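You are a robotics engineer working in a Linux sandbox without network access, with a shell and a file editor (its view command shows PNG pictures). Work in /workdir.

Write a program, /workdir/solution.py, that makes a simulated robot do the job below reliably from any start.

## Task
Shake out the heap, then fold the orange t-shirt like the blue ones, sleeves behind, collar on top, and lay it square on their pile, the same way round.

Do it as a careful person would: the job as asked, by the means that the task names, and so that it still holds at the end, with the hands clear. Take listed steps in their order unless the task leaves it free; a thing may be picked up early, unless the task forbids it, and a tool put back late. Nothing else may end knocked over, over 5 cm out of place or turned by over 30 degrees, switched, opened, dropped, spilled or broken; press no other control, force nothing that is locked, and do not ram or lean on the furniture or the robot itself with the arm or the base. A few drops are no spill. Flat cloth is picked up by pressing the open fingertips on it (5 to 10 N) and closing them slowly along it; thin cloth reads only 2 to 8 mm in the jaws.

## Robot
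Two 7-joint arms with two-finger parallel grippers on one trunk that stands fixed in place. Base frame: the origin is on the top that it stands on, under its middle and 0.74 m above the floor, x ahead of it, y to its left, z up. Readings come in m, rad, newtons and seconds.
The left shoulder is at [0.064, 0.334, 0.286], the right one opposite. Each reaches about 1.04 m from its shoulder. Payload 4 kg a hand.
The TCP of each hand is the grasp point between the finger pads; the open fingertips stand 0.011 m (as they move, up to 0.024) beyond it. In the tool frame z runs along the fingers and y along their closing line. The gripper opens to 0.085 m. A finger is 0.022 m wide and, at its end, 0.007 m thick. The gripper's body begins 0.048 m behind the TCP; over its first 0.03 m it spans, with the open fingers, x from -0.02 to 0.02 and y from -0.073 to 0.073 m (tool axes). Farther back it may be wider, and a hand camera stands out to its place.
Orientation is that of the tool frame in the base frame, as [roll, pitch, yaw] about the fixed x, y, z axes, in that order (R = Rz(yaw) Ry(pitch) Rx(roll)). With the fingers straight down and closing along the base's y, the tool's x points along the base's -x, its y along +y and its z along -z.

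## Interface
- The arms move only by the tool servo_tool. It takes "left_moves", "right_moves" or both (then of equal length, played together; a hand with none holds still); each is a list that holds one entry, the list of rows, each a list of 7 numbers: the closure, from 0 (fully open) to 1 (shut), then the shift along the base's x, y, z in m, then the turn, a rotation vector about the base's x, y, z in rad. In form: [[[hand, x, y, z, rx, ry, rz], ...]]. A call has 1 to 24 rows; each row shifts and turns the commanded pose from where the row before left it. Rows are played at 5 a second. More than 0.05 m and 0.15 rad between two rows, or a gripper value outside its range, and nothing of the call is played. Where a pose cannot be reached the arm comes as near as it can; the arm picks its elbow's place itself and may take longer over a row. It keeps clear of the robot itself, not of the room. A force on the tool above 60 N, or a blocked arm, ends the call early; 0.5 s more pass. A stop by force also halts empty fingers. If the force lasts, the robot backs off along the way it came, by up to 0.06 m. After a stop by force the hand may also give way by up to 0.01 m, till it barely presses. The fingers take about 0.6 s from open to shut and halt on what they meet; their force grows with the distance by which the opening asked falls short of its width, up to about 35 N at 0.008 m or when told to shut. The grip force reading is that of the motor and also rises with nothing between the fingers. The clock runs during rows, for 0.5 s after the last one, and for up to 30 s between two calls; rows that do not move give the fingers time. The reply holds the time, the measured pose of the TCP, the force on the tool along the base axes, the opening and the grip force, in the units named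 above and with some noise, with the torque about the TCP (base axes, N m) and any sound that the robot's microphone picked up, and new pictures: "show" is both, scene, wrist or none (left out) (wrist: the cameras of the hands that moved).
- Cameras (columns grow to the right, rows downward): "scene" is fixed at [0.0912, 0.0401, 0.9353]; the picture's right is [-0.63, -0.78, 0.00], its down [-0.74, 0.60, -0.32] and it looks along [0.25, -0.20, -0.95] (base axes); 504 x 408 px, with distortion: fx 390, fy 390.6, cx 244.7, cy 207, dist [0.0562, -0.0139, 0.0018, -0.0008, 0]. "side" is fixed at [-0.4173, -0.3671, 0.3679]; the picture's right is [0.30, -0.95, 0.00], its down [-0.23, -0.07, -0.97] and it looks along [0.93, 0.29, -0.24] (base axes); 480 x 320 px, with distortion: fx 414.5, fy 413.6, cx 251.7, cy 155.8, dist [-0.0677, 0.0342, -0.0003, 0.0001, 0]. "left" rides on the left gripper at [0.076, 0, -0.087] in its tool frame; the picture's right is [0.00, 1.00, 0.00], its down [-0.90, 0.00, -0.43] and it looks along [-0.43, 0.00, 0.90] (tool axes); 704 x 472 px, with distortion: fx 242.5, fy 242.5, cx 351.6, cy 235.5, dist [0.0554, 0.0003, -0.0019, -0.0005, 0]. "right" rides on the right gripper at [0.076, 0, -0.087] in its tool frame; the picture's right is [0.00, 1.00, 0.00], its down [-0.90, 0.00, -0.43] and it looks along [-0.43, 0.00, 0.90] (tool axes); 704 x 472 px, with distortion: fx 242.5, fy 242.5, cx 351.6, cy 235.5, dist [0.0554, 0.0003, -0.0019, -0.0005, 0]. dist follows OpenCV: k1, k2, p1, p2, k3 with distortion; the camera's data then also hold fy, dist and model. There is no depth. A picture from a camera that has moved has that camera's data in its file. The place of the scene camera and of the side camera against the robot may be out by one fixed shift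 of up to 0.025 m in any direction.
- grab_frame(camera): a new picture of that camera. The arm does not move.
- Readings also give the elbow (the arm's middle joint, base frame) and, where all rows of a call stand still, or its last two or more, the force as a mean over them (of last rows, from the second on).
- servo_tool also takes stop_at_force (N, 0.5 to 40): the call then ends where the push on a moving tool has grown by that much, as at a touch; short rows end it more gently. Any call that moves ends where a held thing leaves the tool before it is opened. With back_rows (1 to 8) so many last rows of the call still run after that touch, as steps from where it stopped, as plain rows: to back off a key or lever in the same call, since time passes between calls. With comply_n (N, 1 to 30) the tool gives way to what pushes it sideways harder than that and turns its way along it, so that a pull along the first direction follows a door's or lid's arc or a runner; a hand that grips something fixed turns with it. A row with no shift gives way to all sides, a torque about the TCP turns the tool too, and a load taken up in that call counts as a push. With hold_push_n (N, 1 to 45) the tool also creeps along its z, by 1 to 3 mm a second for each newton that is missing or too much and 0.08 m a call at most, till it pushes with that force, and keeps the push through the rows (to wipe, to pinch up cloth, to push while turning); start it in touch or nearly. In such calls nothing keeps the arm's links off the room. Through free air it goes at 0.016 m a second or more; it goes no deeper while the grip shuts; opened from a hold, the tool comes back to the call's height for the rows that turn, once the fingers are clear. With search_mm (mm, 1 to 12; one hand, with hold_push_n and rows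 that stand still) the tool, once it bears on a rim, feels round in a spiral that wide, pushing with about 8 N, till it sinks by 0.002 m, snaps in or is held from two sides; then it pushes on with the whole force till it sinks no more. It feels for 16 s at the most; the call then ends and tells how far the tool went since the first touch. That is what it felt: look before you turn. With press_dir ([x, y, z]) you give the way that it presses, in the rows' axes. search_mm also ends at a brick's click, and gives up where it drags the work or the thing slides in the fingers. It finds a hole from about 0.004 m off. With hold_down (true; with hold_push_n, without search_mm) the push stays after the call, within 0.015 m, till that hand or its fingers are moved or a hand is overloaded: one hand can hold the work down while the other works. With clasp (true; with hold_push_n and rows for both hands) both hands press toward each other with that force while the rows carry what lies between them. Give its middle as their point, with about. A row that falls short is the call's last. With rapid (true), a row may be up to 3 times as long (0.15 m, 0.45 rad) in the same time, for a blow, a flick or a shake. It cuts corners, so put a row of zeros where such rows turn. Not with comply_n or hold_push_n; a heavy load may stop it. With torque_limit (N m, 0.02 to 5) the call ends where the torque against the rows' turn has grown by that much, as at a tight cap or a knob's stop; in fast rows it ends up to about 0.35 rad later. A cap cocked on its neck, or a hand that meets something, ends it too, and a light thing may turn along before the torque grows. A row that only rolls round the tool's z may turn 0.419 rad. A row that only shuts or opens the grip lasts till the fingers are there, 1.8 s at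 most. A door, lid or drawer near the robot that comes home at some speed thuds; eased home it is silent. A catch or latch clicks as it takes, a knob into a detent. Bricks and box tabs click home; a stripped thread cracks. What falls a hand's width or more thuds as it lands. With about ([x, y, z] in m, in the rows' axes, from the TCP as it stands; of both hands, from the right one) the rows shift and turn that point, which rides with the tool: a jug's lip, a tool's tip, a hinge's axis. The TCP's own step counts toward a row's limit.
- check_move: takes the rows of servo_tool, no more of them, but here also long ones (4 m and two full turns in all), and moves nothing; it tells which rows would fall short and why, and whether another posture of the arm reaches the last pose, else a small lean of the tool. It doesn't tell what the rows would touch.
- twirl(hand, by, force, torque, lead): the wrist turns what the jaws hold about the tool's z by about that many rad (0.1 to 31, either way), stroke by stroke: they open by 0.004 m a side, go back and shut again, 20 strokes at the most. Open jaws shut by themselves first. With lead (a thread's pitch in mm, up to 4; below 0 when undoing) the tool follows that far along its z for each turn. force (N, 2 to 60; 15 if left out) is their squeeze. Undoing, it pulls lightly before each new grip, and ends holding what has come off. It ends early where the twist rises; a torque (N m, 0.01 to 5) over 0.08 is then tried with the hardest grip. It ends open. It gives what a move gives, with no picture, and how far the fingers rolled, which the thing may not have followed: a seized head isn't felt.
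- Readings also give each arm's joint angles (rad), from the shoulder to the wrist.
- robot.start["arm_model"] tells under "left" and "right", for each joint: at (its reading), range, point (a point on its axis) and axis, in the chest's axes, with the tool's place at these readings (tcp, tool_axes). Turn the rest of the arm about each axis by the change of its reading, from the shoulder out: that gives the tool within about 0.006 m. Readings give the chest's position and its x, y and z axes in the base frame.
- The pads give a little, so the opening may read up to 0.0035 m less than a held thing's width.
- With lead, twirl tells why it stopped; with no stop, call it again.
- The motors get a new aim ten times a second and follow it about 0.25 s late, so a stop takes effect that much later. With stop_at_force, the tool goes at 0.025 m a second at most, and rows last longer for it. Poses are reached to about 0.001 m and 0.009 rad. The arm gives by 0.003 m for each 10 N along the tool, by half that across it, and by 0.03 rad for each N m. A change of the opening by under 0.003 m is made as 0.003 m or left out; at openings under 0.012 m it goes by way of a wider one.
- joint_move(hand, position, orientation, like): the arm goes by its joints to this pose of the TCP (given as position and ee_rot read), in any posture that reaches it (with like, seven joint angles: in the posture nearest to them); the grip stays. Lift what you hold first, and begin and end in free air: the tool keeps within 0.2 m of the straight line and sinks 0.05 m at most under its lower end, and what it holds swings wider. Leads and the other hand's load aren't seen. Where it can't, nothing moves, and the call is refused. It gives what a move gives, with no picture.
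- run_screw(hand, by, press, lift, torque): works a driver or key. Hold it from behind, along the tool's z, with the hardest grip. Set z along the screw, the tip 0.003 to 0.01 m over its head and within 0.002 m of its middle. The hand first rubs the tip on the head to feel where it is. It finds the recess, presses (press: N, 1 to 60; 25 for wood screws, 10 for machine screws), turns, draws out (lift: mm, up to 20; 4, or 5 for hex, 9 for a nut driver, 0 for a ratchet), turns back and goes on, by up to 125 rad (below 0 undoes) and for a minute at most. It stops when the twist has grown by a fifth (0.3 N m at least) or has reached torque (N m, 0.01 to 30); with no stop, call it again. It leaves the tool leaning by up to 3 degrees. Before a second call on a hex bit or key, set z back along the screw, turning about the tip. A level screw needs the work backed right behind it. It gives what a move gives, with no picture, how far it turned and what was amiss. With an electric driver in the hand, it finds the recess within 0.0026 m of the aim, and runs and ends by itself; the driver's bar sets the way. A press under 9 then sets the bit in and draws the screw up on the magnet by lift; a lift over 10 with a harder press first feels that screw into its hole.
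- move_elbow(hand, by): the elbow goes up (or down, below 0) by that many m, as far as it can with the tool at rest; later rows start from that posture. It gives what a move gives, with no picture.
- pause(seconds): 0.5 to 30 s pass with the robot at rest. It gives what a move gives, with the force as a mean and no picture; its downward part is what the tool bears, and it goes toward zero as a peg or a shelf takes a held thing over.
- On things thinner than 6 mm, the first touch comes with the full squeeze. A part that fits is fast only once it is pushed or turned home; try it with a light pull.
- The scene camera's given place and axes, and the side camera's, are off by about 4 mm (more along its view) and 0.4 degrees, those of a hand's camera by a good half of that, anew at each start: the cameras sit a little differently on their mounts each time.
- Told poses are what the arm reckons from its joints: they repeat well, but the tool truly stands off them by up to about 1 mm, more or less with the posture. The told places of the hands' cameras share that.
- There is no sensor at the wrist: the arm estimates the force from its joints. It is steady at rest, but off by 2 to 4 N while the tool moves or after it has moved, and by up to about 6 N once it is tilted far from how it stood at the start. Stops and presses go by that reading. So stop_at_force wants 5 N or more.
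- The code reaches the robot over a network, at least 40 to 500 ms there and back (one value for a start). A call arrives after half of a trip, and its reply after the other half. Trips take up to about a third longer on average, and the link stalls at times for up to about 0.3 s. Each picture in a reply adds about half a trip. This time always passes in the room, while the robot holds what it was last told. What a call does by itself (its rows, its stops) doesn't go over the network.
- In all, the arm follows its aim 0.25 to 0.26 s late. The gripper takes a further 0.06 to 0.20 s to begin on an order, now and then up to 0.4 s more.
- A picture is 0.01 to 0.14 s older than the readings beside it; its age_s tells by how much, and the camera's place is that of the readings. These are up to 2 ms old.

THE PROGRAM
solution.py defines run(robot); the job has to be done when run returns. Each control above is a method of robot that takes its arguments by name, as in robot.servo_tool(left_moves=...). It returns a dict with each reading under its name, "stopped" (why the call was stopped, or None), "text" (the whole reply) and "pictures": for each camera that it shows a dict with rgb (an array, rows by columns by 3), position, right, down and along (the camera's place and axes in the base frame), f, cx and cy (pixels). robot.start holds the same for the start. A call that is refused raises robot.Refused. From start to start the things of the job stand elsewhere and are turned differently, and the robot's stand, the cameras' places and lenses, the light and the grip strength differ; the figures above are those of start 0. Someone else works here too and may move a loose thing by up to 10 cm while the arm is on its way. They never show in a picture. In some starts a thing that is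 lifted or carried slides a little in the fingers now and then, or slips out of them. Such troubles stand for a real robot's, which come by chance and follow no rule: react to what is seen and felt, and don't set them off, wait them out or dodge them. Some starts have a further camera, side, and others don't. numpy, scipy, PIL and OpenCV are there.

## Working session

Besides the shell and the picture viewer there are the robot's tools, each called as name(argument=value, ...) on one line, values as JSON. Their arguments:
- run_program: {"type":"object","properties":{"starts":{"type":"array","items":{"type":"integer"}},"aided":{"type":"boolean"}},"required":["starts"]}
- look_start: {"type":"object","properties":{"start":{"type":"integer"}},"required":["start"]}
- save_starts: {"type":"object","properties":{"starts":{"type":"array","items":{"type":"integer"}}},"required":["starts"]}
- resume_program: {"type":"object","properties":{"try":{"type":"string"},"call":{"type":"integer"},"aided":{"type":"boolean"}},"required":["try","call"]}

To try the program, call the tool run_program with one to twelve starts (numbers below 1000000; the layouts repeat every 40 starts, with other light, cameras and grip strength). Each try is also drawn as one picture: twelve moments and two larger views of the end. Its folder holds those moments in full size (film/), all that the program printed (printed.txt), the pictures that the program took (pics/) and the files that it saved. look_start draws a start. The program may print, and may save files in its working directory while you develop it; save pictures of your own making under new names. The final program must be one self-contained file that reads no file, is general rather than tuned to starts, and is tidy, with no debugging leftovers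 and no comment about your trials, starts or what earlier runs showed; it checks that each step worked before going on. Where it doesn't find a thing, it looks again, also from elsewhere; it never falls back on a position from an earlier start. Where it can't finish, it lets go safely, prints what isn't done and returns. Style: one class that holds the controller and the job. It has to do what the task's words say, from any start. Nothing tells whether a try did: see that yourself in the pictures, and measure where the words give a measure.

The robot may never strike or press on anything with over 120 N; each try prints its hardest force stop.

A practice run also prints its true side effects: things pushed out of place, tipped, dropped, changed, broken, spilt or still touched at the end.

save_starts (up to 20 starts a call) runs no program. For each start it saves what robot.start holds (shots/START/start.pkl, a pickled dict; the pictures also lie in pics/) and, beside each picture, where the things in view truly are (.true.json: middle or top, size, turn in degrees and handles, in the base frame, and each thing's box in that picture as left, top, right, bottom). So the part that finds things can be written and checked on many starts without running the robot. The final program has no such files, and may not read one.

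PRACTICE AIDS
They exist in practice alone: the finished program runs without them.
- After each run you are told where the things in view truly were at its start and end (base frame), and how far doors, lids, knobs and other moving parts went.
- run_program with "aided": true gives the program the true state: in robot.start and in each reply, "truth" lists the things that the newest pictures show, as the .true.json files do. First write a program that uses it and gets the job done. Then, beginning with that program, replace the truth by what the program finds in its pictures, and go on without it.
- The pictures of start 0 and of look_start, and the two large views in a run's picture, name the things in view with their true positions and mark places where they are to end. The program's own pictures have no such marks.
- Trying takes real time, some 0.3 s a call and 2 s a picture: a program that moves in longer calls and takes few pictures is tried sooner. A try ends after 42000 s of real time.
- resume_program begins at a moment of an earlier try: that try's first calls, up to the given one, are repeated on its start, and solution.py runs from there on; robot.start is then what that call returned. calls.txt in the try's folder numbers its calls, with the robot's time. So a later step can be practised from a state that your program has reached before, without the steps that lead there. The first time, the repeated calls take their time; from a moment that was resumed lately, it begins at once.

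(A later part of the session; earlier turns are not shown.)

View /workdir/runs/018_start6011/film.png

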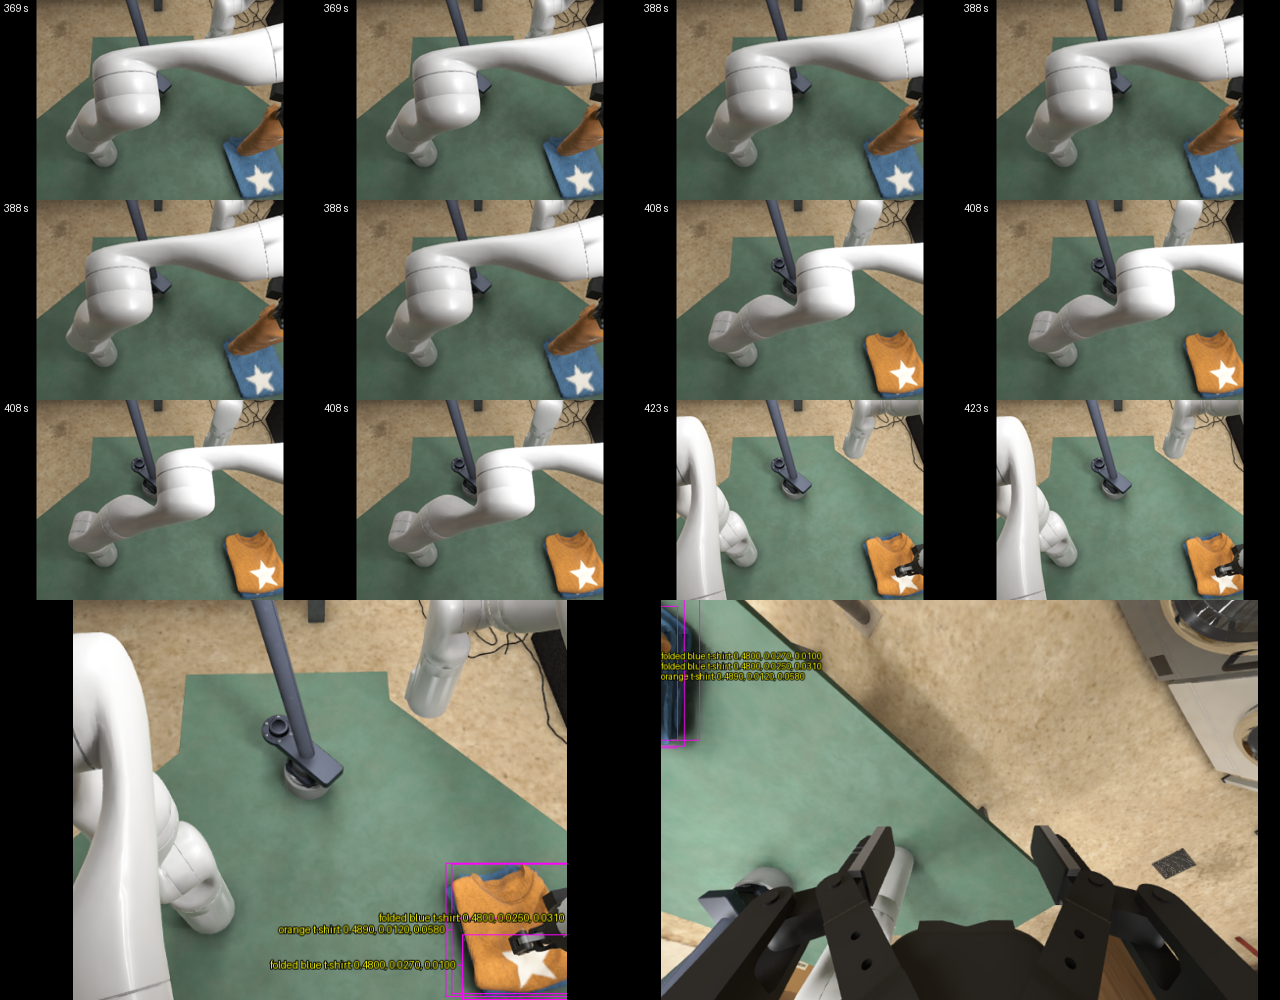

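```bash
cd /workdir; ls; ls runs | tail -20; wc -l dev/p/*.py
```

```text
dev
pics
runs
shots
solution.py
start0
v
016_start6009
016_start6010
016_start6011
017_start6011
018_start6011
mock_start0
mock_start10
mock_start12
mock_start18
mock_start20
mock_start24
mock_start29
mock_start3
mock_start32
mock_start36
mock_start4
mock_start5
mock_start6
mock_start7
mock_start9
  262 dev/p/1_head.py
  283 dev/p/2_motion.py
  417 dev/p/3_vision.py
  192 dev/p/4_plan.py
  188 dev/p/5_hand.py
  526 dev/p/6_job.py
 1868 total
014: dev/p014, aided dbg CAP 10000, launched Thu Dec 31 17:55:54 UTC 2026
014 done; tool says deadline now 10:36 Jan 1
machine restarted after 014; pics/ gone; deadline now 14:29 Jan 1

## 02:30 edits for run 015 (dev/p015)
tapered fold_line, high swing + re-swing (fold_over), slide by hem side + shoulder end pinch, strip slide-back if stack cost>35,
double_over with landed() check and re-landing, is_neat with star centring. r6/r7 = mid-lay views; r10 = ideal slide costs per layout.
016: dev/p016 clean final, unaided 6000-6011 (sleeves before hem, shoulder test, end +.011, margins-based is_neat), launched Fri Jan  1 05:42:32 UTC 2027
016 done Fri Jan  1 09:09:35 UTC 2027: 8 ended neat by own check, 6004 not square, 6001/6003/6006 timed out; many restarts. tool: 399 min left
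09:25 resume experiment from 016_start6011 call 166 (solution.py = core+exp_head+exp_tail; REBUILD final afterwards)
```

```bash
cd /workdir/dev; cat p/6_job.py
```

```text
    # Spreading the shirt

    @staticmethod
    def tip(cloth, point, inset=0.018, gap=0.05, leeway=0.026):
        near = cloth.points[norm(cloth.points - point, axis=1) < 0.06]
        out = unit(point - near.mean(0))
        return Spot(point - inset * out, heading(out), False, gap, leeway)

    @staticmethod
    def tips(cloth, origin):
        """The points of the shirt that stick out, those farthest from an origin first."""
        points = cloth.outline[cv2.convexHull(cloth.outline.astype(np.float32),
                                              returnPoints=False)[:, 0]]
        found = []
        for point in points[np.argsort(-norm(points - origin, axis=1))]:
            if all(norm(point - other) > 0.05 for other in found):
                found.append(point)
        return found

    @staticmethod
    def flap(cloth, held):
        """What sticks out most from the side of a shirt that hung from a point, if anything."""
        body = despeckled(cloth.mask, 0.034)
        depth = norm(cloth.points - held, axis=1)
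        lengths = (CELL * ndimage.distance_transform_edt(~body)[cloth.mask]
                   * (depth > 0.13) * (depth < depth.max() - 0.07))
        return cloth.points[lengths.argmax()] if body.any() and lengths.max() > 0.006 else None

    @staticmethod
    def hem_spots(cloth, corners):
        along = unit(corners[1] - corners[0])
        out = left_of(along) * np.sign(left_of(along) @ (corners[0] - cloth.points.mean(0)))
        spots = []
        for corner, inward in zip(corners, (along, -along)):
            points = local(corner + 0.024 * inward, out, cloth.points)
            edge = points[(abs(points[:, 0]) < 0.008) & (abs(points[:, 1]) < 0.06), 1]
            depth = 0.026 - (edge.max() if len(edge) else 0)
            spots.append(Spot(corner + 0.024 * inward - depth * out, heading(out), True, 0.036))
        return spots

    def released_corners(self, cloth, lay):
        """The corners of the hem that the hands have just laid down, if they lie clear."""
        corners = [self.tip_near(cloth, place(lay.end, lay.drag, (0.15 * x, 0.02)),
                                 unit(place(0, lay.drag, (x, 1)))) for x in (1, -1)]
        found = all(corner is not None for corner in corners)
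        return corners if found and 0.22 < norm(corners[0] - corners[1]) < 0.35 else None

    def lays_since(self, holds):
        """The holds used since the last of some kinds."""
        return list(itertools.takewhile(lambda hold: hold not in holds,
                                        (laid.hold for laid in reversed(self.lays))))

    def offers(self, cloth):
        """The ways to take the shirt next, each with a cost for the work that then remains.

        What hangs lowest from any point is a corner or a cuff, and what hangs lowest from
        that lies diagonally opposite. Held by these ends, the shirt opens but for one fold.
        Only the collar and the hem lead to each other; a sleeve between them is the way out.
        """
        hold, lay = self.last or (None, None)
        held = cloth.points.mean(0) if lay is None else lay.end + 0.3 * bool(hold.span) * lay.drag
        tips = self.tips(cloth, held)[:5]
        for tip in tips:
            shorter = norm(tips[0] - held) - norm(tip - held)
            yield 200 + 300 * shorter, BY_ONE_TIP, [self.tip(cloth, tip, 0.016, leeway=0.052)]
        if lay is None:
            return
        if hold == BY_ONE_TIP and cdist(cloth.outline, cloth.outline).max() < 0.43:
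            flap = self.flap(cloth, held)
            if flap is not None:
                yield 180, BY_A_FLAP, [self.tip(cloth, flap, 0.016)]

        first = self.tips(cloth, tips[0])[0]
        ends = first, self.tips(cloth, first)[0]
        shape = self.recognise(cloth, lay.drag) if hold.span else None
        doubt = 300 * max(0.9 - shape.match, 0) if shape else 0
        tries = len(self.lays_since([BY_THE_ENDS]))
        if norm(ends[0] - ends[1]) > 0.44 - 0.008 * max(tries - 4, 0) * (shape is None):
            yield (100 + 50 * self.lays_since(ROPES).count(BY_THE_ENDS) + doubt, BY_THE_ENDS,
                   [self.tip(cloth, end) for end in ends])
        if hold == TO_CHANGE_HANDS and not (shape.match > 0.85 and shape.corners):
            if corners := self.released_corners(cloth, lay):
                shape = Shape(0.85, area(cloth.star) > 0.0003, corners, None)
        if shape and shape.match > 0.83:
            yield from self.opening_offers(cloth, shape)

    def opening_offers(self, cloth, shape):
        """The ways to take a shirt whose cuffs or corners are known.

        Its shoulders tend to roll under unless it has hung from the sleeves just before the hem.
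        """
        hold, lay = self.last
        used = self.lays_since([*ROPES, BY_THE_ENDS])
        doubt = 300 * max(0.9 - shape.match, 0)
        face_up = shape.face_up
        if face_up is None:
            face_up = bool(hold == BY_THE_SLEEVES and lay.side < 0)
        order = slice(None, None, -1 if face_up else 1)
        if shape.cuffs:
            yield (45 + 40 * used.count(BY_THE_SLEEVES) + doubt, BY_THE_SLEEVES,
                   [self.tip(cloth, cuff, 0.022, 0.06) for cuff in shape.cuffs[order]])
        if shape.corners:
            square = BY_THE_SLEEVES in self.lays_since([*ROPES, BY_THE_ENDS, BY_THE_HEM])
            cost = (95 * (not square) + 70 * (area(cloth.mask) < 0.088)
                    + 60 * used.count(BY_THE_HEM) + doubt)
            spots = self.hem_spots(cloth, shape.corners[order])
            yield cost + 30 * face_up, BY_THE_HEM, spots
            yield cost + 35 + 30 * used.count(TO_CHANGE_HANDS), TO_CHANGE_HANDS, spots

    def choose_lay(self, cloth):
        """The cheapest offer and its plan.

        So that setbacks do not recur, they blur the costs and add to those of missed spots.
        """
        offers = []
        for cost, hold, spots in self.offers(cloth):
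            cost += 100 * any(norm(spot.point - point) < 0.03
                              for spot in spots for point in self.missed)
            offers.append((cost + self.random.uniform(0, 10 * self.setbacks), hold, spots))
        least, best = np.inf, None
        for cost, hold, spots in sorted(offers, key=lambda offer: offer[0]):
            if cost + 5 < least:
                plan = self.plan_lay(hold, spots)
                if plan.spots and cost + plan.cost < least:
                    least, best = cost + plan.cost, (hold, plan)
        if best is None:
            raise Setback("the shirt lies out of reach")
        return best

    def spread(self):
        """Shake the shirt out and lay it down till it is flat and face down, with room to fold."""
        cloth = self.look()
        while self.reading["t"] < TIME_LIMIT:
            hold, plan = self.choose_lay(cloth)
            cloth = self.lay(cloth, hold, plan)
            if hold == BY_THE_HEM:
                flat = self.fit_flat(cloth, self.fit_flat(cloth, -plan.choice.drag).ahead)
                side = self.free_side(cloth.points.mean(0), flat.ahead)
                if (self.is_flat(cloth, flat, side)
                        and self.fold_costs(cloth.points, flat, [side])[0] < IMPOSSIBLE):
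                    return cloth, flat, side
        raise Setback("the shirt does not lie flat")

    def is_flat(self, cloth, flat, side):
        """Whether the shirt lies face down, sleeves and shoulders out, less strictly each time.

        The side that is not the free one may lean on the pile.
        """
        leniency = min(self.lays_since(ROPES).count(BY_THE_HEM) - 1, 3)
        x, y = (local(flat.hem, flat.ahead, cloth.points) * (side, 1)).T
        halves = np.array([x, 0.025 * self.meets_pile(cloth) - x])
        return (area(cloth.star) < 0.0003 and flat.share > 0.94 - 0.03 * leniency
                and halves.max(1).min() > 0.16 - 0.002 * leniency
                and (halves + y - y.max()).max(1).min() > 0.082 - 0.005 * leniency)

    def fold_costs(self, points, flat, sides=(1, -1)):
        """The costs of folding in sides of a flat shirt, and of stacking it."""
        plans = [self.plan_side(points, flat, side) for side in sides] + [self.plan_stack(flat)]
        return [plan.cost if plan else IMPOSSIBLE for plan in plans]

    # Folding

    @staticmethod
    def edge_spot(flat, point, out, gap, leeway=0.0):
        """A spot at an edge, given in the shirt's axes."""
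        return Spot(place(flat.hem, flat.ahead, point), heading(place(0, flat.ahead, out)), True,
                    gap, leeway)

    @staticmethod
    def swing(spots, grasps, choice, further=(0, 0)):
        """Ways that fold pinched spots over, about the fold line or one `further` in.

        The hands rise and sink as fast as they advance, so that the fold rolls into place.
        """
        flat, side = choice
        inward = side * left_of(flat.ahead)
        ways = {}
        for hand, extra in zip(spots, further):
            grasp = grasps[hand]
            pinched = grasp[XY] - 0.022 * grasp[LEAN]
            column, row = local(flat.hem, flat.ahead, pinched)
            flap = max(side * column - fold_line(row) + 0.0055 + extra, 0.0125)
            apex = min(0.5 + 0.007 / flap, 0.7)
            low, high = grasp[Z] + 0.015, max(flap + 0.025, grasp[Z] + 0.017)
            shares, heights = np.array([
                (0, low), (apex / 2, (low + high) / 2), (apex, high), (apex, high),
                ((apex + 1) / 2, (high + 0.037) / 2 + 0.1 * flap), (1, 0.037)]).T
            end = moved(grasp, pinched + 2 * flap * inward, lean=0.3 * inward)
            ways[hand] = moved(grasp + np.outer(shares, end - grasp), z=heights)
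        return ways

    def plan_side(self, points, flat, side):
        """How to fold in what lies beyond the fold line on one side; None if nothing does."""
        x, y = (local(flat.hem, flat.ahead, points) * (side, 1)).T
        beyond = x > fold_line(y) + 0.024
        rows = []
        if np.sum(beyond & (y < 0.2)) > 10:
            rows.append(max(y[beyond].min(), -0.005) + 0.022)
        if np.sum(beyond & (y >= 0.2)) > 10:
            rows.append(y[np.argmax((x + 0.4 * y) * beyond * (y >= 0.2))] - 0.024)
        if len(rows) == 2 and rows[1] - rows[0] < 0.13:
            del rows[0]
        spots = []
        for row in rows:
            flap = max(x[abs(y - row) < 0.008].max() - 0.026 - fold_line(row), 0.005)
            spots.append(self.edge_spot(flat, (side * (fold_line(row) + flap), row), (side, 0),
                                        0.036, np.clip(flap - 0.04, 0.013, 0.039)))
        return self.plan(spots, lambda hands: [(0, (flat, side))], self.swing) if spots else None

    def fold_over(self, plan):
        """Swing what the hands hold over, and back and over again if the fold lies amiss."""
        grasps, further = dict(self.at), np.zeros(len(plan.spots))
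        ways = self.swing(plan.spots, grasps, plan.choice, further)
        self.follow(ways, step=0.025)
        for _ in range(2):
            errors = np.array([self.overhang(hand, *plan.choice) for hand in plan.spots])
            better = np.clip(further + np.clip(errors, -0.01, 0.015), -0.012, 0.02)
            if abs(better - further).max() < 0.005:
                return
            further, back = better, {hand: way[-2:0:-1] for hand, way in ways.items()}
            ways = self.swing(plan.spots, grasps, plan.choice, further)
            self.follow({hand: np.vstack([back[hand], way[2:]]) for hand, way in ways.items()},
                        step=0.025)

    def look_at_flat(self, flat):
        """Find the shirt, and make sure that its middle still lies where it should."""
        cloth = self.look(place(flat.hem, flat.ahead, [(0, 0), (0, LENGTH)]))
        middle = list(itertools.product((-0.05, 0, 0.05), np.linspace(0.03, 0.35, 8)))
        if lookup(cloth.mask, place(flat.hem, flat.ahead, middle)).mean() < 0.85:
            raise Setback("the shirt no longer lies flat")
        return cloth

    def fold_side(self, cloth, flat, side):
        """Fold one side in, with its sleeve, till nothing of it is left outside."""
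        for _ in range(3):
            plan = self.plan_side(cloth.points, flat, side)
            if plan is None:
                break
            self.pinch(cloth, plan)
            try:
                self.fold_over(plan)
                self.smooth_out(plan.spots, 0.016 * side * left_of(flat.ahead))
            except Setback:
                self.let_go(lay_out=False)
            cloth = self.look_at_flat(flat)
        return cloth

    @staticmethod
    def slide(spots, grasps, choice):
        """Ways that draw the shirt along the table from one set of axes to another.

        A hand that pulls the way it has pinched goes farther by what its pinch has gathered.
        """
        flat, goal = choice
        across = left_of(goal.ahead)
        shares, rises = np.array([(0.05, 0.008), (0.5, 0.01), (0.95, 0.01), (1, 0.005)]).T
        ways = {}
        for hand, spot in spots.items():
            grasp = grasps[hand]
            end = moved(grasp, place(goal.hem, goal.ahead, local(flat.hem, flat.ahead, grasp[XY]))
                        + 0.016 * (towards(spot.out) @ across) * across,
                        yaw=grasp[YAW] + wrap(heading(goal.ahead) - heading(flat.ahead)))
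            ways[hand] = moved(grasp + np.outer(shares, end - grasp), z=grasp[Z] + rises)
        return ways

    def plan_slide(self, cloth, flat, side, unfolded):
        """How to draw the shirt by a folded side to where the `unfolded` ones lie clear.

        The shoulder is pinched from its end, since a pinch from the side would lift the sleeve.
        """
        x, y = RIM.T
        outline = np.c_[np.where(np.isin(np.sign(x), unfolded), x,
                                 np.clip(x, -fold_line(y), fold_line(y))), y]
        hip, shoulder = side * (self.side_edge(cloth, flat, side, (0.06, 0.35)) - (0.026, 0.022))
        row = self.end_edge(cloth, flat, [shoulder])[0] - 0.036
        spots = [self.edge_spot(flat, (hip, 0.06), (side, 0), 0.036),
                 self.edge_spot(flat, (shoulder, row), (0, 1), 0.046)]
        held = np.array([(hip + side * 0.016, 0.06), (shoulder, row)])
        options = []
        for distance, slant, turn in itertools.product(
                np.arange(0.03, 0.14, 0.02), np.linspace(-0.6, 0.6, 5),
                np.linspace(-0.24, 0.24, 7)):
            ahead = towards(heading(flat.ahead) + turn)
            middle = place(flat.hem, flat.ahead, (side * distance, 0.2 + slant * distance))
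            goal = Flat(middle - 0.2 * ahead, ahead, flat.share)
            points, ends = (place(goal.hem, goal.ahead, part) for part in (outline, held))
            cost = (excess(0.035 - self.pile_distance(points).min(), 0.012)
                    + self.clutter(points).max() + self.footing(ends).sum()
                    + 150 * distance ** 2 + 8 * slant ** 2 + 40 * turn ** 2)
            if abs(turn) * 0.2 < distance and cost < IMPOSSIBLE:
                ease = min(sum(lookup(self.ease[hand][0], end) for hand, end in zip(order, ends))
                           for order in ORDERS)
                grasps = self.grasp_choices(dict(zip(HANDS, self.shoulder_spots(goal))))
                rough = cost + ease + min(40, *(each for each, _ in grasps))
                options.append((rough, cost, goal, points))
        options.sort(key=lambda option: option[0])
        choices = [(cost + np.minimum(self.fold_costs(points, goal, unfolded), 40).sum(),
                    (flat, goal)) for _, cost, goal, points in options[:12]]
        return self.plan(spots, lambda hands: choices, self.slide)

    def draw_aside(self, cloth, flat, side, unfolded=()):
        """Slide the shirt to a better place, if that can be done. Returns it with its axes."""
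        plan = self.plan_slide(cloth, flat, side, unfolded)
        if plan.spots is None:
            return cloth, flat
        self.pinch(cloth, plan)
        self.follow(self.slide(plan.spots, self.at, plan.choice), step=0.025)
        self.release({hand: 0.018 * towards(spot.out) for hand, spot in plan.spots.items()},
                     gap=0.042)
        cloth = self.look_at_flat(plan.choice[1])
        return cloth, self.fit_fold(cloth, plan.choice[1], side)

    def fold_sides(self, cloth, flat, side):
        """Fold both sides in, the free one first. Returns the strip that is left, and its axes.

        Drawing the shirt clear of the pile in between also pulls its other side flat.
        """
        cloth = self.fold_side(cloth, flat, side)
        flat = self.fit_fold(cloth, flat, side)
        if self.meets_pile(cloth):
            cloth, flat = self.draw_aside(cloth, flat, side, [-side])
        if self.fold_costs(cloth.points, flat, [-side])[0] > 50:
            cloth, flat = self.draw_aside(cloth, flat, side, [-side])
        for each in (-side, side):
            cloth = self.fold_side(cloth, flat, each)
        if self.plan_stack(self.fit_strip(cloth, flat)).cost > 35:
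            cloth, flat = self.draw_aside(cloth, flat, -side)
        strip = self.fit_strip(cloth, flat)
        if strip.share < 0.85 or area(cloth.star) > 0.001:
            raise Setback("the sides are not folded in evenly")
        return cloth, strip

    # Stacking

    def stack_path(self, row, neck):
        """The path of the shoulders, pinched at a row of the strip, as it is laid on the pile.

        The hem lands where it leaves just enough cloth to reach the far edge and, from
        there, the near one.
        """
        edge = self.pile.size[1] / 2
        landing, end = neck - 3 * edge - 0.041, edge - (neck - row) + 0.023
        path = [(landing, row + 0.075, 0), (landing, row + 0.045, 0),
                (-edge - 0.022, row - 0.135, 0), (-edge + 0.045, row - 0.17, 0),
                (end - 0.075, 0.143, -0.1), (end - 0.03, 0.083, -0.2), (end, 0.036, -0.3)]
        return np.array(path) + (0, PILE_HEIGHT, 0)

    def lay_on_pile(self):
        return Lay(self.pile.centre, -self.pile.collar, 1)

    def stack_ways(self, spots, grasps, choice):
        """Ways that peel the strip off the table, carry it to the pile and lay it down."""
        path, peel = choice
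        span = norm(spots["left"].point - spots["right"].point) + 0.004
        down = self.hang_poses(spots, grasps, self.lay_on_pile(), span, None, path)
        shares, rises = np.array([(0, 0.06), (0.6, 0.55), (1, 1)]).T
        up = {hand: moved(np.tile(grasp, (3, 1)), grasp[XY] + np.outer(shares, peel),
                          grasp[Z] + rises * (path[0, 1] - grasp[Z]))
              for hand, grasp in grasps.items()}
        over = self.carry({hand: up[hand][-1] for hand in HANDS},
                          {hand: down[hand][0] for hand in HANDS})
        return {hand: np.vstack([up[hand], over[hand][2:-1], down[hand]]) for hand in HANDS}

    def shoulder_spots(self, strip, grip=SHOULDER_GRIP):
        return [self.edge_spot(strip, grip * (side, 1), (0.1 * side, 1), 0.072) for side in (-1, 1)]

    def plan_stack(self, strip, grip=SHOULDER_GRIP, neck=LENGTH):
        path = self.stack_path(grip[1], neck)
        choices = [(cost, (path, -peel * strip.ahead))
                   for cost, peel in ((0, 0.26), (3, 0.18), (7, 0.1))]
        return self.plan(self.shoulder_spots(strip, grip), lambda hands: choices, self.stack_ways)

    def double_over(self, ways):
        """Lay the hanging strip out to the far edge of the pile, and back over itself.

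        A hem end that lands off the middle of the pile is lifted and landed again.
        """
        def go(stations, shifts):
            aside = place(0, self.pile.collar, np.outer(shifts, (1, 0)))
            self.follow({hand: moved(way[stations], way[stations, XY] + aside)
                         for hand, way in ways.items()}, step=0.033)

        half, shift = self.pile.size[0] / 2, -0.014
        for retries in (2, 1, 0):
            go([0, 1, 2], (shift, shift, 0.6 * shift))
            left, right = self.landed()
            offset = (left + right) / 2
            if not retries or abs(offset) < (0.004 if max(-left, right) > half + 0.004 else 0.012):
                break
            before, shift = shift, np.clip(shift - offset, -0.04, 0.03)
            go([1, 0, 0], (before, before, shift))
            self.reading = self.robot.pause(seconds=1.0)
        cover = np.clip((min(left, -half) + max(right, half)) / 2, -0.008, 0.008)
        go([3, 4, 5, 6], (0.4 * shift, cover, cover, cover))

    def stack(self, cloth, strip):
        """Hang the strip from its shoulders and fold it in half as it is laid on the pile."""
        x, y = local(strip.hem, strip.ahead, cloth.points).T
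        column = np.clip(abs(np.percentile(x[y > y.max() - 0.09], (1, 99))).mean() - 0.022,
                         0.066, 0.078)
        row = self.end_edge(cloth, strip, (-column, column)).mean() - 0.058
        self.find_pile(self.pile.centre)
        plan = self.plan_stack(strip, np.array([column, row]), y.max())
        self.pinch(cloth, plan)
        ways, path = self.stack_ways(plan.spots, self.at, plan.choice), plan.choice[0]
        self.follow({hand: way[:1 - len(path)] for hand, way in ways.items()}, step=0.04)
        self.raise_elbows()
        self.reading = self.robot.pause(seconds=1.0)
        span = self.stretch(2 * column + 0.004)
        lay = self.lay_on_pile()
        self.double_over(self.hang_poses(plan.spots, plan.grasps, lay, span, None, path))
        self.smooth_out(HANDS, 0.065 * self.pile.collar)

    # Squaring

    def look_at_pile(self):
        corners = np.array([(-0.5, -0.5), (0.5, 0.5)]) * self.pile.size
        return self.look(place(self.pile.centre, self.pile.collar, corners), PILE_HEIGHT + 0.012)

    @staticmethod
    def margins(cloth, pile):
        """How far the shirt reaches beyond a pile, along its sides, its fold and its collar."""
        x, y = local(pile.centre, pile.collar, cloth.points).T
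        rows = abs(y - np.linspace(-0.085, 0.065, 7)[:, None]) < 0.004
        columns = abs(x - np.linspace(-0.06, 0.06, 5)[:, None]) < 0.004
        halves = np.array([x < 0, x > 0])
        side, end = pile.size / 2
        return ((rows * -x).max(1) - side, (rows * x).max(1) - side,
                (columns * -y).max(1) - end, (halves * y).max(1) - end)

    def fit_pile(self, cloth):
        """Where the pile would have to stand for the folded shirt to lie square on it."""
        fits = []
        for collar in towards(heading(self.pile.collar) + np.linspace(-0.4, 0.4, 41)):
            fit = Pile(cloth.points.mean(0), collar, self.pile.size)
            left, right, fold, neck = (part.mean() for part in self.margins(cloth, fit))
            fits.append(fit._replace(
                centre=place(fit.centre, collar, ((right - left) / 2, (neck - fold) / 2))))
        return min(fits, key=lambda fit: norm(np.concatenate(self.margins(cloth, fit))))

    def is_neat(self, cloth, pile):
        """Whether the shirt covers a pile and no more, with its print as on the others.

        At first it has to be well within the tolerance.
        """
        if area(cloth.star) < 0.0025:
            return False
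        limit = np.interp(self.reading["t"], (600, 1400), (0.017, 0.021))
        left, right, fold, collar = self.margins(cloth, pile)
        misses = np.r_[left, right, fold, collar, outside(pile, cloth.outline).max()]
        sizes = np.r_[np.median(left + right), left.max() + right.max(), fold.max() + collar.max()]
        x, y = local(pile.centre, pile.collar, GRID[cloth.star].mean(0))
        return (abs(misses).max() < limit and abs(sizes).max() < limit + 0.004
                and abs(x) < limit + 0.002 and y < -0.02)

    def nudge(self, fit):
        """Press open fingertips on the leading part of the folded shirt and slide it into place."""
        pile = self.pile

        def ways(spots, grasps, choice):
            return {hand: [moved(
                grasp, place(pile.centre, pile.collar, local(fit.centre, fit.collar, grasp[XY])),
                yaw=grasp[YAW] + wrap(heading(pile.collar) - heading(fit.collar)),
                lean=place(0, pile.collar, local(0, fit.collar, grasp[LEAN])))]
                for hand, grasp in grasps.items() if hand in spots}

        lead = np.clip(local(fit.centre, fit.collar, pile.centre) / 0.01, -1, 1) * (0.045, 0.05)
        spot = Spot(place(fit.centre, fit.collar, lead), heading(pile.centre - fit.centre), False,
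                    0.07, 0.0)
        plan = self.plan([spot], lambda hands: [(0, None)], ways)
        if plan.spots is None:
            raise Setback("the pile is out of reach")
        hand, = plan.spots
        start = moved(plan.grasps[hand], z=PILE_HEIGHT + fingertip(spot.gap) + 0.025, gap=spot.gap)
        self.approach({hand: start})
        self.move({hand: [start]})
        self.play({hand: [start] * 10}, hold_push_n=NUDGE_FORCE)
        self.play(ways([hand], self.at, None), step=0.005, hold_push_n=NUDGE_FORCE)
        self.play({hand: [moved(self.at[hand], z=start[Z] + 0.02)]}, step=0.01)
        self.move({hand: [moved(self.at[hand], z=start[Z] + 0.1)]})

    def square_up(self):
        """Nudge the folded shirt till it lies square, if it can. Returns whether it is neat."""
        for nudges in (3, 2, 1, 0):
            cloth = self.look_at_pile()
            fit = self.fit_pile(cloth)
            offset = norm(fit.centre - self.pile.centre) + 0.1 * norm(fit.collar - self.pile.collar)
            if not nudges or offset < 0.009 or not self.is_neat(cloth, fit):
                break
            self.nudge(fit)
        astray = self.blue_mask(cloth.view) & (self.pile_distance(GRID) > 0.015)
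        return self.is_neat(cloth, self.pile) and area(astray) < 0.0005

    def do_job(self):
        if self.pile is None:
            self.survey()
        while True:
            self.stack(*self.fold_sides(*self.spread()))
            if self.square_up():
                return
            if self.reading["t"] > LAST_RESTART:
                print("The shirt lies folded on the pile, but not squarely.")
                return

    def attempt(self, step, *arguments):
        """Take a step. Returns what went wrong, if anything."""
        try:
            step(*arguments)
        except (Setback, self.robot.Refused, ValueError) as setback:
            return setback
        return None

    def work(self):
        """Do the job, starting over after a setback for as long as there is time."""
        while setback := self.attempt(self.do_job):
            self.attempt(self.let_go)
            self.setbacks += 1
            if self.reading["t"] > TIME_LIMIT or self.setbacks > 20:
                print(f"The shirt is not neatly folded on the pile: {setback}.")
                break
        self.attempt(self.play, {hand: [moved(here, z=max(here[Z], 0.25))]
                                 for hand, here in self.at.items()})


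def run(robot):
    ShirtFolder(robot).work()
```

```bash
cd /workdir/dev; cat exp_head.py exp_tail.py; cat ex.py; tail -5 ../solution.py
```

```text
import base64,zlib
def setup(robot):
    F=ShirtFolder(robot); F.pile=Pile(np.array([0.4829792380332947, 0.02127733826637268]),np.array([-0.8253071893392869, 0.5646840206920029]),np.array([0.19104067170619965, 0.23005108404159547])); F.centre=F.pile.centre
    top=np.unpackbits(np.frombuffer(zlib.decompress(base64.b64decode("eJztnUGO3EYMRcfwYpY+Qh2FR6s+mo6iI2SZRZB2ZtLOwlGR/3/qAwZcPMDHA/mKGnVL029v/9TXJ1t/vSE16dwDiX2nY/+GcOnY5x9I7Dc+9wHEfuFj/0RwB597ALG8Y9jUgs9F2sA7hrVh8rFIGwTHIHmFWETeIcQCK0dw7Pk869wQYoGpKY4h8k4l9yhjFceQqSmxwNSGlFvGCmv3iUwtpNyjipWOBCDvlHLLlSM5BqwcLbaUd2i5VRs0x+o2hBZbyas5Vss7xdwiVlq7z7oNYmzVBvFIVGdYdaySd6i5jzRWdaw6w1PNPdNY1bFKXjk2l1d1rJBXdqyQd8i5qbyyY4W8Icem8uqO5fJOPTeL1R1Lp6Y7luMOD27DsRQ39NhsNTQcS8/E1GOzM9FwLD0TjdhsaqMRm0ytcySyhR6d3HVs50hkbZid3HUbOo5l8nZiE3lHK3cZ23IsmVq0cpdTazmW/DUyW7nLC0Vn7T6TqfVil7itI7HG7Tm2xo1W7FKGnmNrd2crdnnUfk3HzlVsz7Hl3m06tuzCaMUuu9BzbH31iVbusYrtOba+SsxW7jK259hyaL0jsR5aD/fhwV3f/PRwl7Ebd+Nu3N8XN/mosIV7btyn74b14cFNPnpr4a5jf0XcxLEW7rlxNy6AOz24rXu1BLfThuyLqtnITTZD6x4wwR0eXNeH5517yww3PLgdeTPcjrxJbEde0/df6XfCQ889PW1IcV3f3YYHtyFviqvLmz8gMD24uryu5xlSXH3z5ri6vDlueHB1eXNcWd7iyazpwZXlLXCHB1eWt8CV5S1ww4Mry1vgmp4qlOUtcFV5K9zhwVXlrXBVeSvc8OCq8la4orzlU+3TgyvKW+IOD64ob4krylvihgdXlLfE1eR1vZFR4rpeINHaUOJqbahxtTbUuMOD63qpSjrDAG54cKUzDOBK8ta4krwAruu9yOHBleQFcBV5Edzw4CryIrjDg+t6tVmRF8EdHlxFXgRXkNf1/jyCK8gL4QqbF8EV5IVwBXkh3OHBFeSFcF3/sSM8uLy8GO7w4PJTw3D5qWG44cHl24Dh0m0AcacHl145IC69eTFcemogLj01EDc8uPTKAXHZqYG4tLwgLisvijs8uKy8KC4rL4obHly2DSgu2QYYNzy4pLww7vDgklODccmpwbjhwSU3L4zLbV4Yl9y8MC4nL447PLicvDguJy+OGx5cTl4cl5IXx+XkxXEpeQnc4cGl5CVwKXkJ3PDgUvISuIy8BC4lL4HLyMvgDg8uIy+Dy8jL4IYHl5GXwSXkZXAZeRlcQl4Kd3hwCXkpXEJeCjc8uIS8FC4uL4VLyEvh4vJyuMODi8vL4eLycrjhwcXl5XBheTlcXF4OF5aXxB0eXFheEheWl8QNDy7cBhIXlZfFnR5cVF4Wd3hw0amxuKi8LG54cNHNy+KC8rK4qLwsLigvjTs8uKC8NC4oL40bHlxQXhoXk5fGBeWlcTF5eVysDTQu1gYeF2sDjzs8uNgZ5nGhqQm404MLTU3AHR5cqA0CLtQGARdpg4ALySvgIhcgBTc8uMgFSMFFzrCAi8ir4CLyKrjDg4vIq+AC8kq44cEF5JVwAXkVXEBeCReQV8IdHlxAXgm3llfDDQ9uLa+GW8sr4dbyari1vBru8ODW8mq4pbwibnhwS3lF3FJeDbeUV8Qt5RVxhwe3lFfEreRVccODW8mr4lbyiriVvCpuJa+KOzy4lbwqbjE1GXd6cAt5ZdzhwS3aIOMW8sq4eRtk3EJeGTffvDpueHBzeXXc/AzLuPnUsJ8bv6p8aoecG1ns+ocLqsqnJsfmUzv13JnE6kPLV85Dzx1JLPRb7otKYvWTlrfhaOTGOlZXN5e3EZvJe3Zy5zK2oW46tUcndyxjO+om8nbUzTbv0cqNVWxH3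UzeVuxa3rOXOxexLXUTeR+93LGI7am7lLen7lreo5kb17E9ddfyNmNX8p7d3HkZ21R3Ke+jmzsuY7vqLuTtqruS92jnxlVsV92VvO3Ya3nPfu5VG9rqvl3b8OjHXtnQV/eyDX113y7bcNyR+//svro/ar6mdV8XPuvr3Zyvep2Mu2NfbTjvjv1yc1t/1Ld75fqvwjK0Vxset+e+37URfqqwDO3fQ3zcH/t+0xr/ucIytM82GIb22QZD7MffUKcj1zO0j9V7OHKHYTF81HSctI82HJbc99MSu2vXrl27du3atWvXrl27du3atWvXrl27du36feo7uhWsHA==")),np.uint8)).reshape(GRID.shape[:2])>0
    F.edge_distance=np.maximum(CELL*(ndimage.distance_transform_edt(top)-ndimage.distance_transform_edt(~top)),.025-F.pile_distance(GRID))
    return F,0.35159813574103294,0.4202313033725986

def report(F,tag):
    c=ShirtFolder.look_at_pile(F); p=F.pile; f=F.fit_pile(c); t=F.robot.grab_frame(camera='scene')
    cv2.imwrite(f'top_{F.reading["t"]:04.0f}.png',c.view.rgb[::-1,::-1,::-1])
    print(tag,'t',round(F.reading['t']),'off',np.int_(1000*local(p.centre,p.collar,f.centre)),round(float(wrap(heading(f.collar)-heading(p.collar))),2),'neat',F.is_neat(c,p),F.is_neat(c,f),'star',np.int_(1000*local(p.centre,p.collar,GRID[c.star].mean(0))))
    for k in t.get('truth',[]): print('    ',str(k.get('name'))[:8],[np.int_(1000*local(p.centre,p.collar,np.array(q[:2]))).tolist() for q in k.get('own_corners',[])[:2]+[k.get('centre',[0,0])]])
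    return c
def spy(F):
    l0,p0=F.landed,F.play
    def landed():
        r=l0(); print('landed',np.int_(1000*r),[round(F.at[h][Z],3) for h in HANDS]); return r
    def play(ways,step=.047,**o):
        r=p0(ways,step,**o)
        if 'hold_push_n' in o:
            h,=ways; print('  push',h,r,np.round(F.reading[h+'_force'],1),'tip',round(F.reading[h+'_position'][2]-fingertip(.07),4),F.at[h][LEAN].round(2))
        return r
    F.landed,F.play=landed,play; F.look_at_pile=lambda:report(F,'look')
def displaced(p,x,y,a): return p._replace(centre=place(p.centre,p.collar,(-x,-y)),collar=towards(heading(p.collar)-a))
def run(robot):
    global NUDGE_FORCE
    F,row,neck=setup(robot); spy(F)
    span=norm(F.at['left'][XY]-F.at['right'][XY])
    F.double_over(F.hang_poses(dict.fromkeys(HANDS),F.at,F.lay_on_pile(),span,None,F.stack_path(row,neck)))
    F.smooth_out(HANDS,.065*F.pile.collar); report(F,'laid')
    for NUDGE_FORCE,d in((18,(0,-.018,0)),(18,(.018,0,0)),(8,(-.018,0,0))):
        F.nudge(displaced(F.pile,*d)); report(F,f'{NUDGE_FORCE}{d}')
import sys,glob; sys.path.insert(0,'/workdir/dev')
from cr import *; from tv import warp,label,out
p=Pile(np.array([0.48297924,0.02127734]),np.array([-0.82530719,0.56468402]),np.array([.191,.230])); T=[]; K=1700
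for r in sys.argv[1:]:
  for f in sorted(glob.glob(f'/workdir/runs/{r}_start6011/top_*.png')):
    B=warp(dict(f=f,truth=None),p.centre,p.collar,(-.14,.14),(-.14,.15),K,dots=False); w,h=p.size/2
    cv2.rectangle(B,(int((.14-w)*K),int((.15-h)*K)),(int((.14+w)*K),int((.15+h)*K)),(255,255,255),1); T.append(label(B,r+f[-9:-4]))
out(T,4)
    span=norm(F.at['left'][XY]-F.at['right'][XY])
    F.double_over(F.hang_poses(dict.fromkeys(HANDS),F.at,F.lay_on_pile(),span,None,F.stack_path(row,neck)))
    F.smooth_out(HANDS,.065*F.pile.collar); report(F,'laid')
    for NUDGE_FORCE,d in((18,(0,-.018,0)),(18,(.018,0,0)),(8,(-.018,0,0))):
        F.nudge(displaced(F.pile,*d)); report(F,f'{NUDGE_FORCE}{d}')
```

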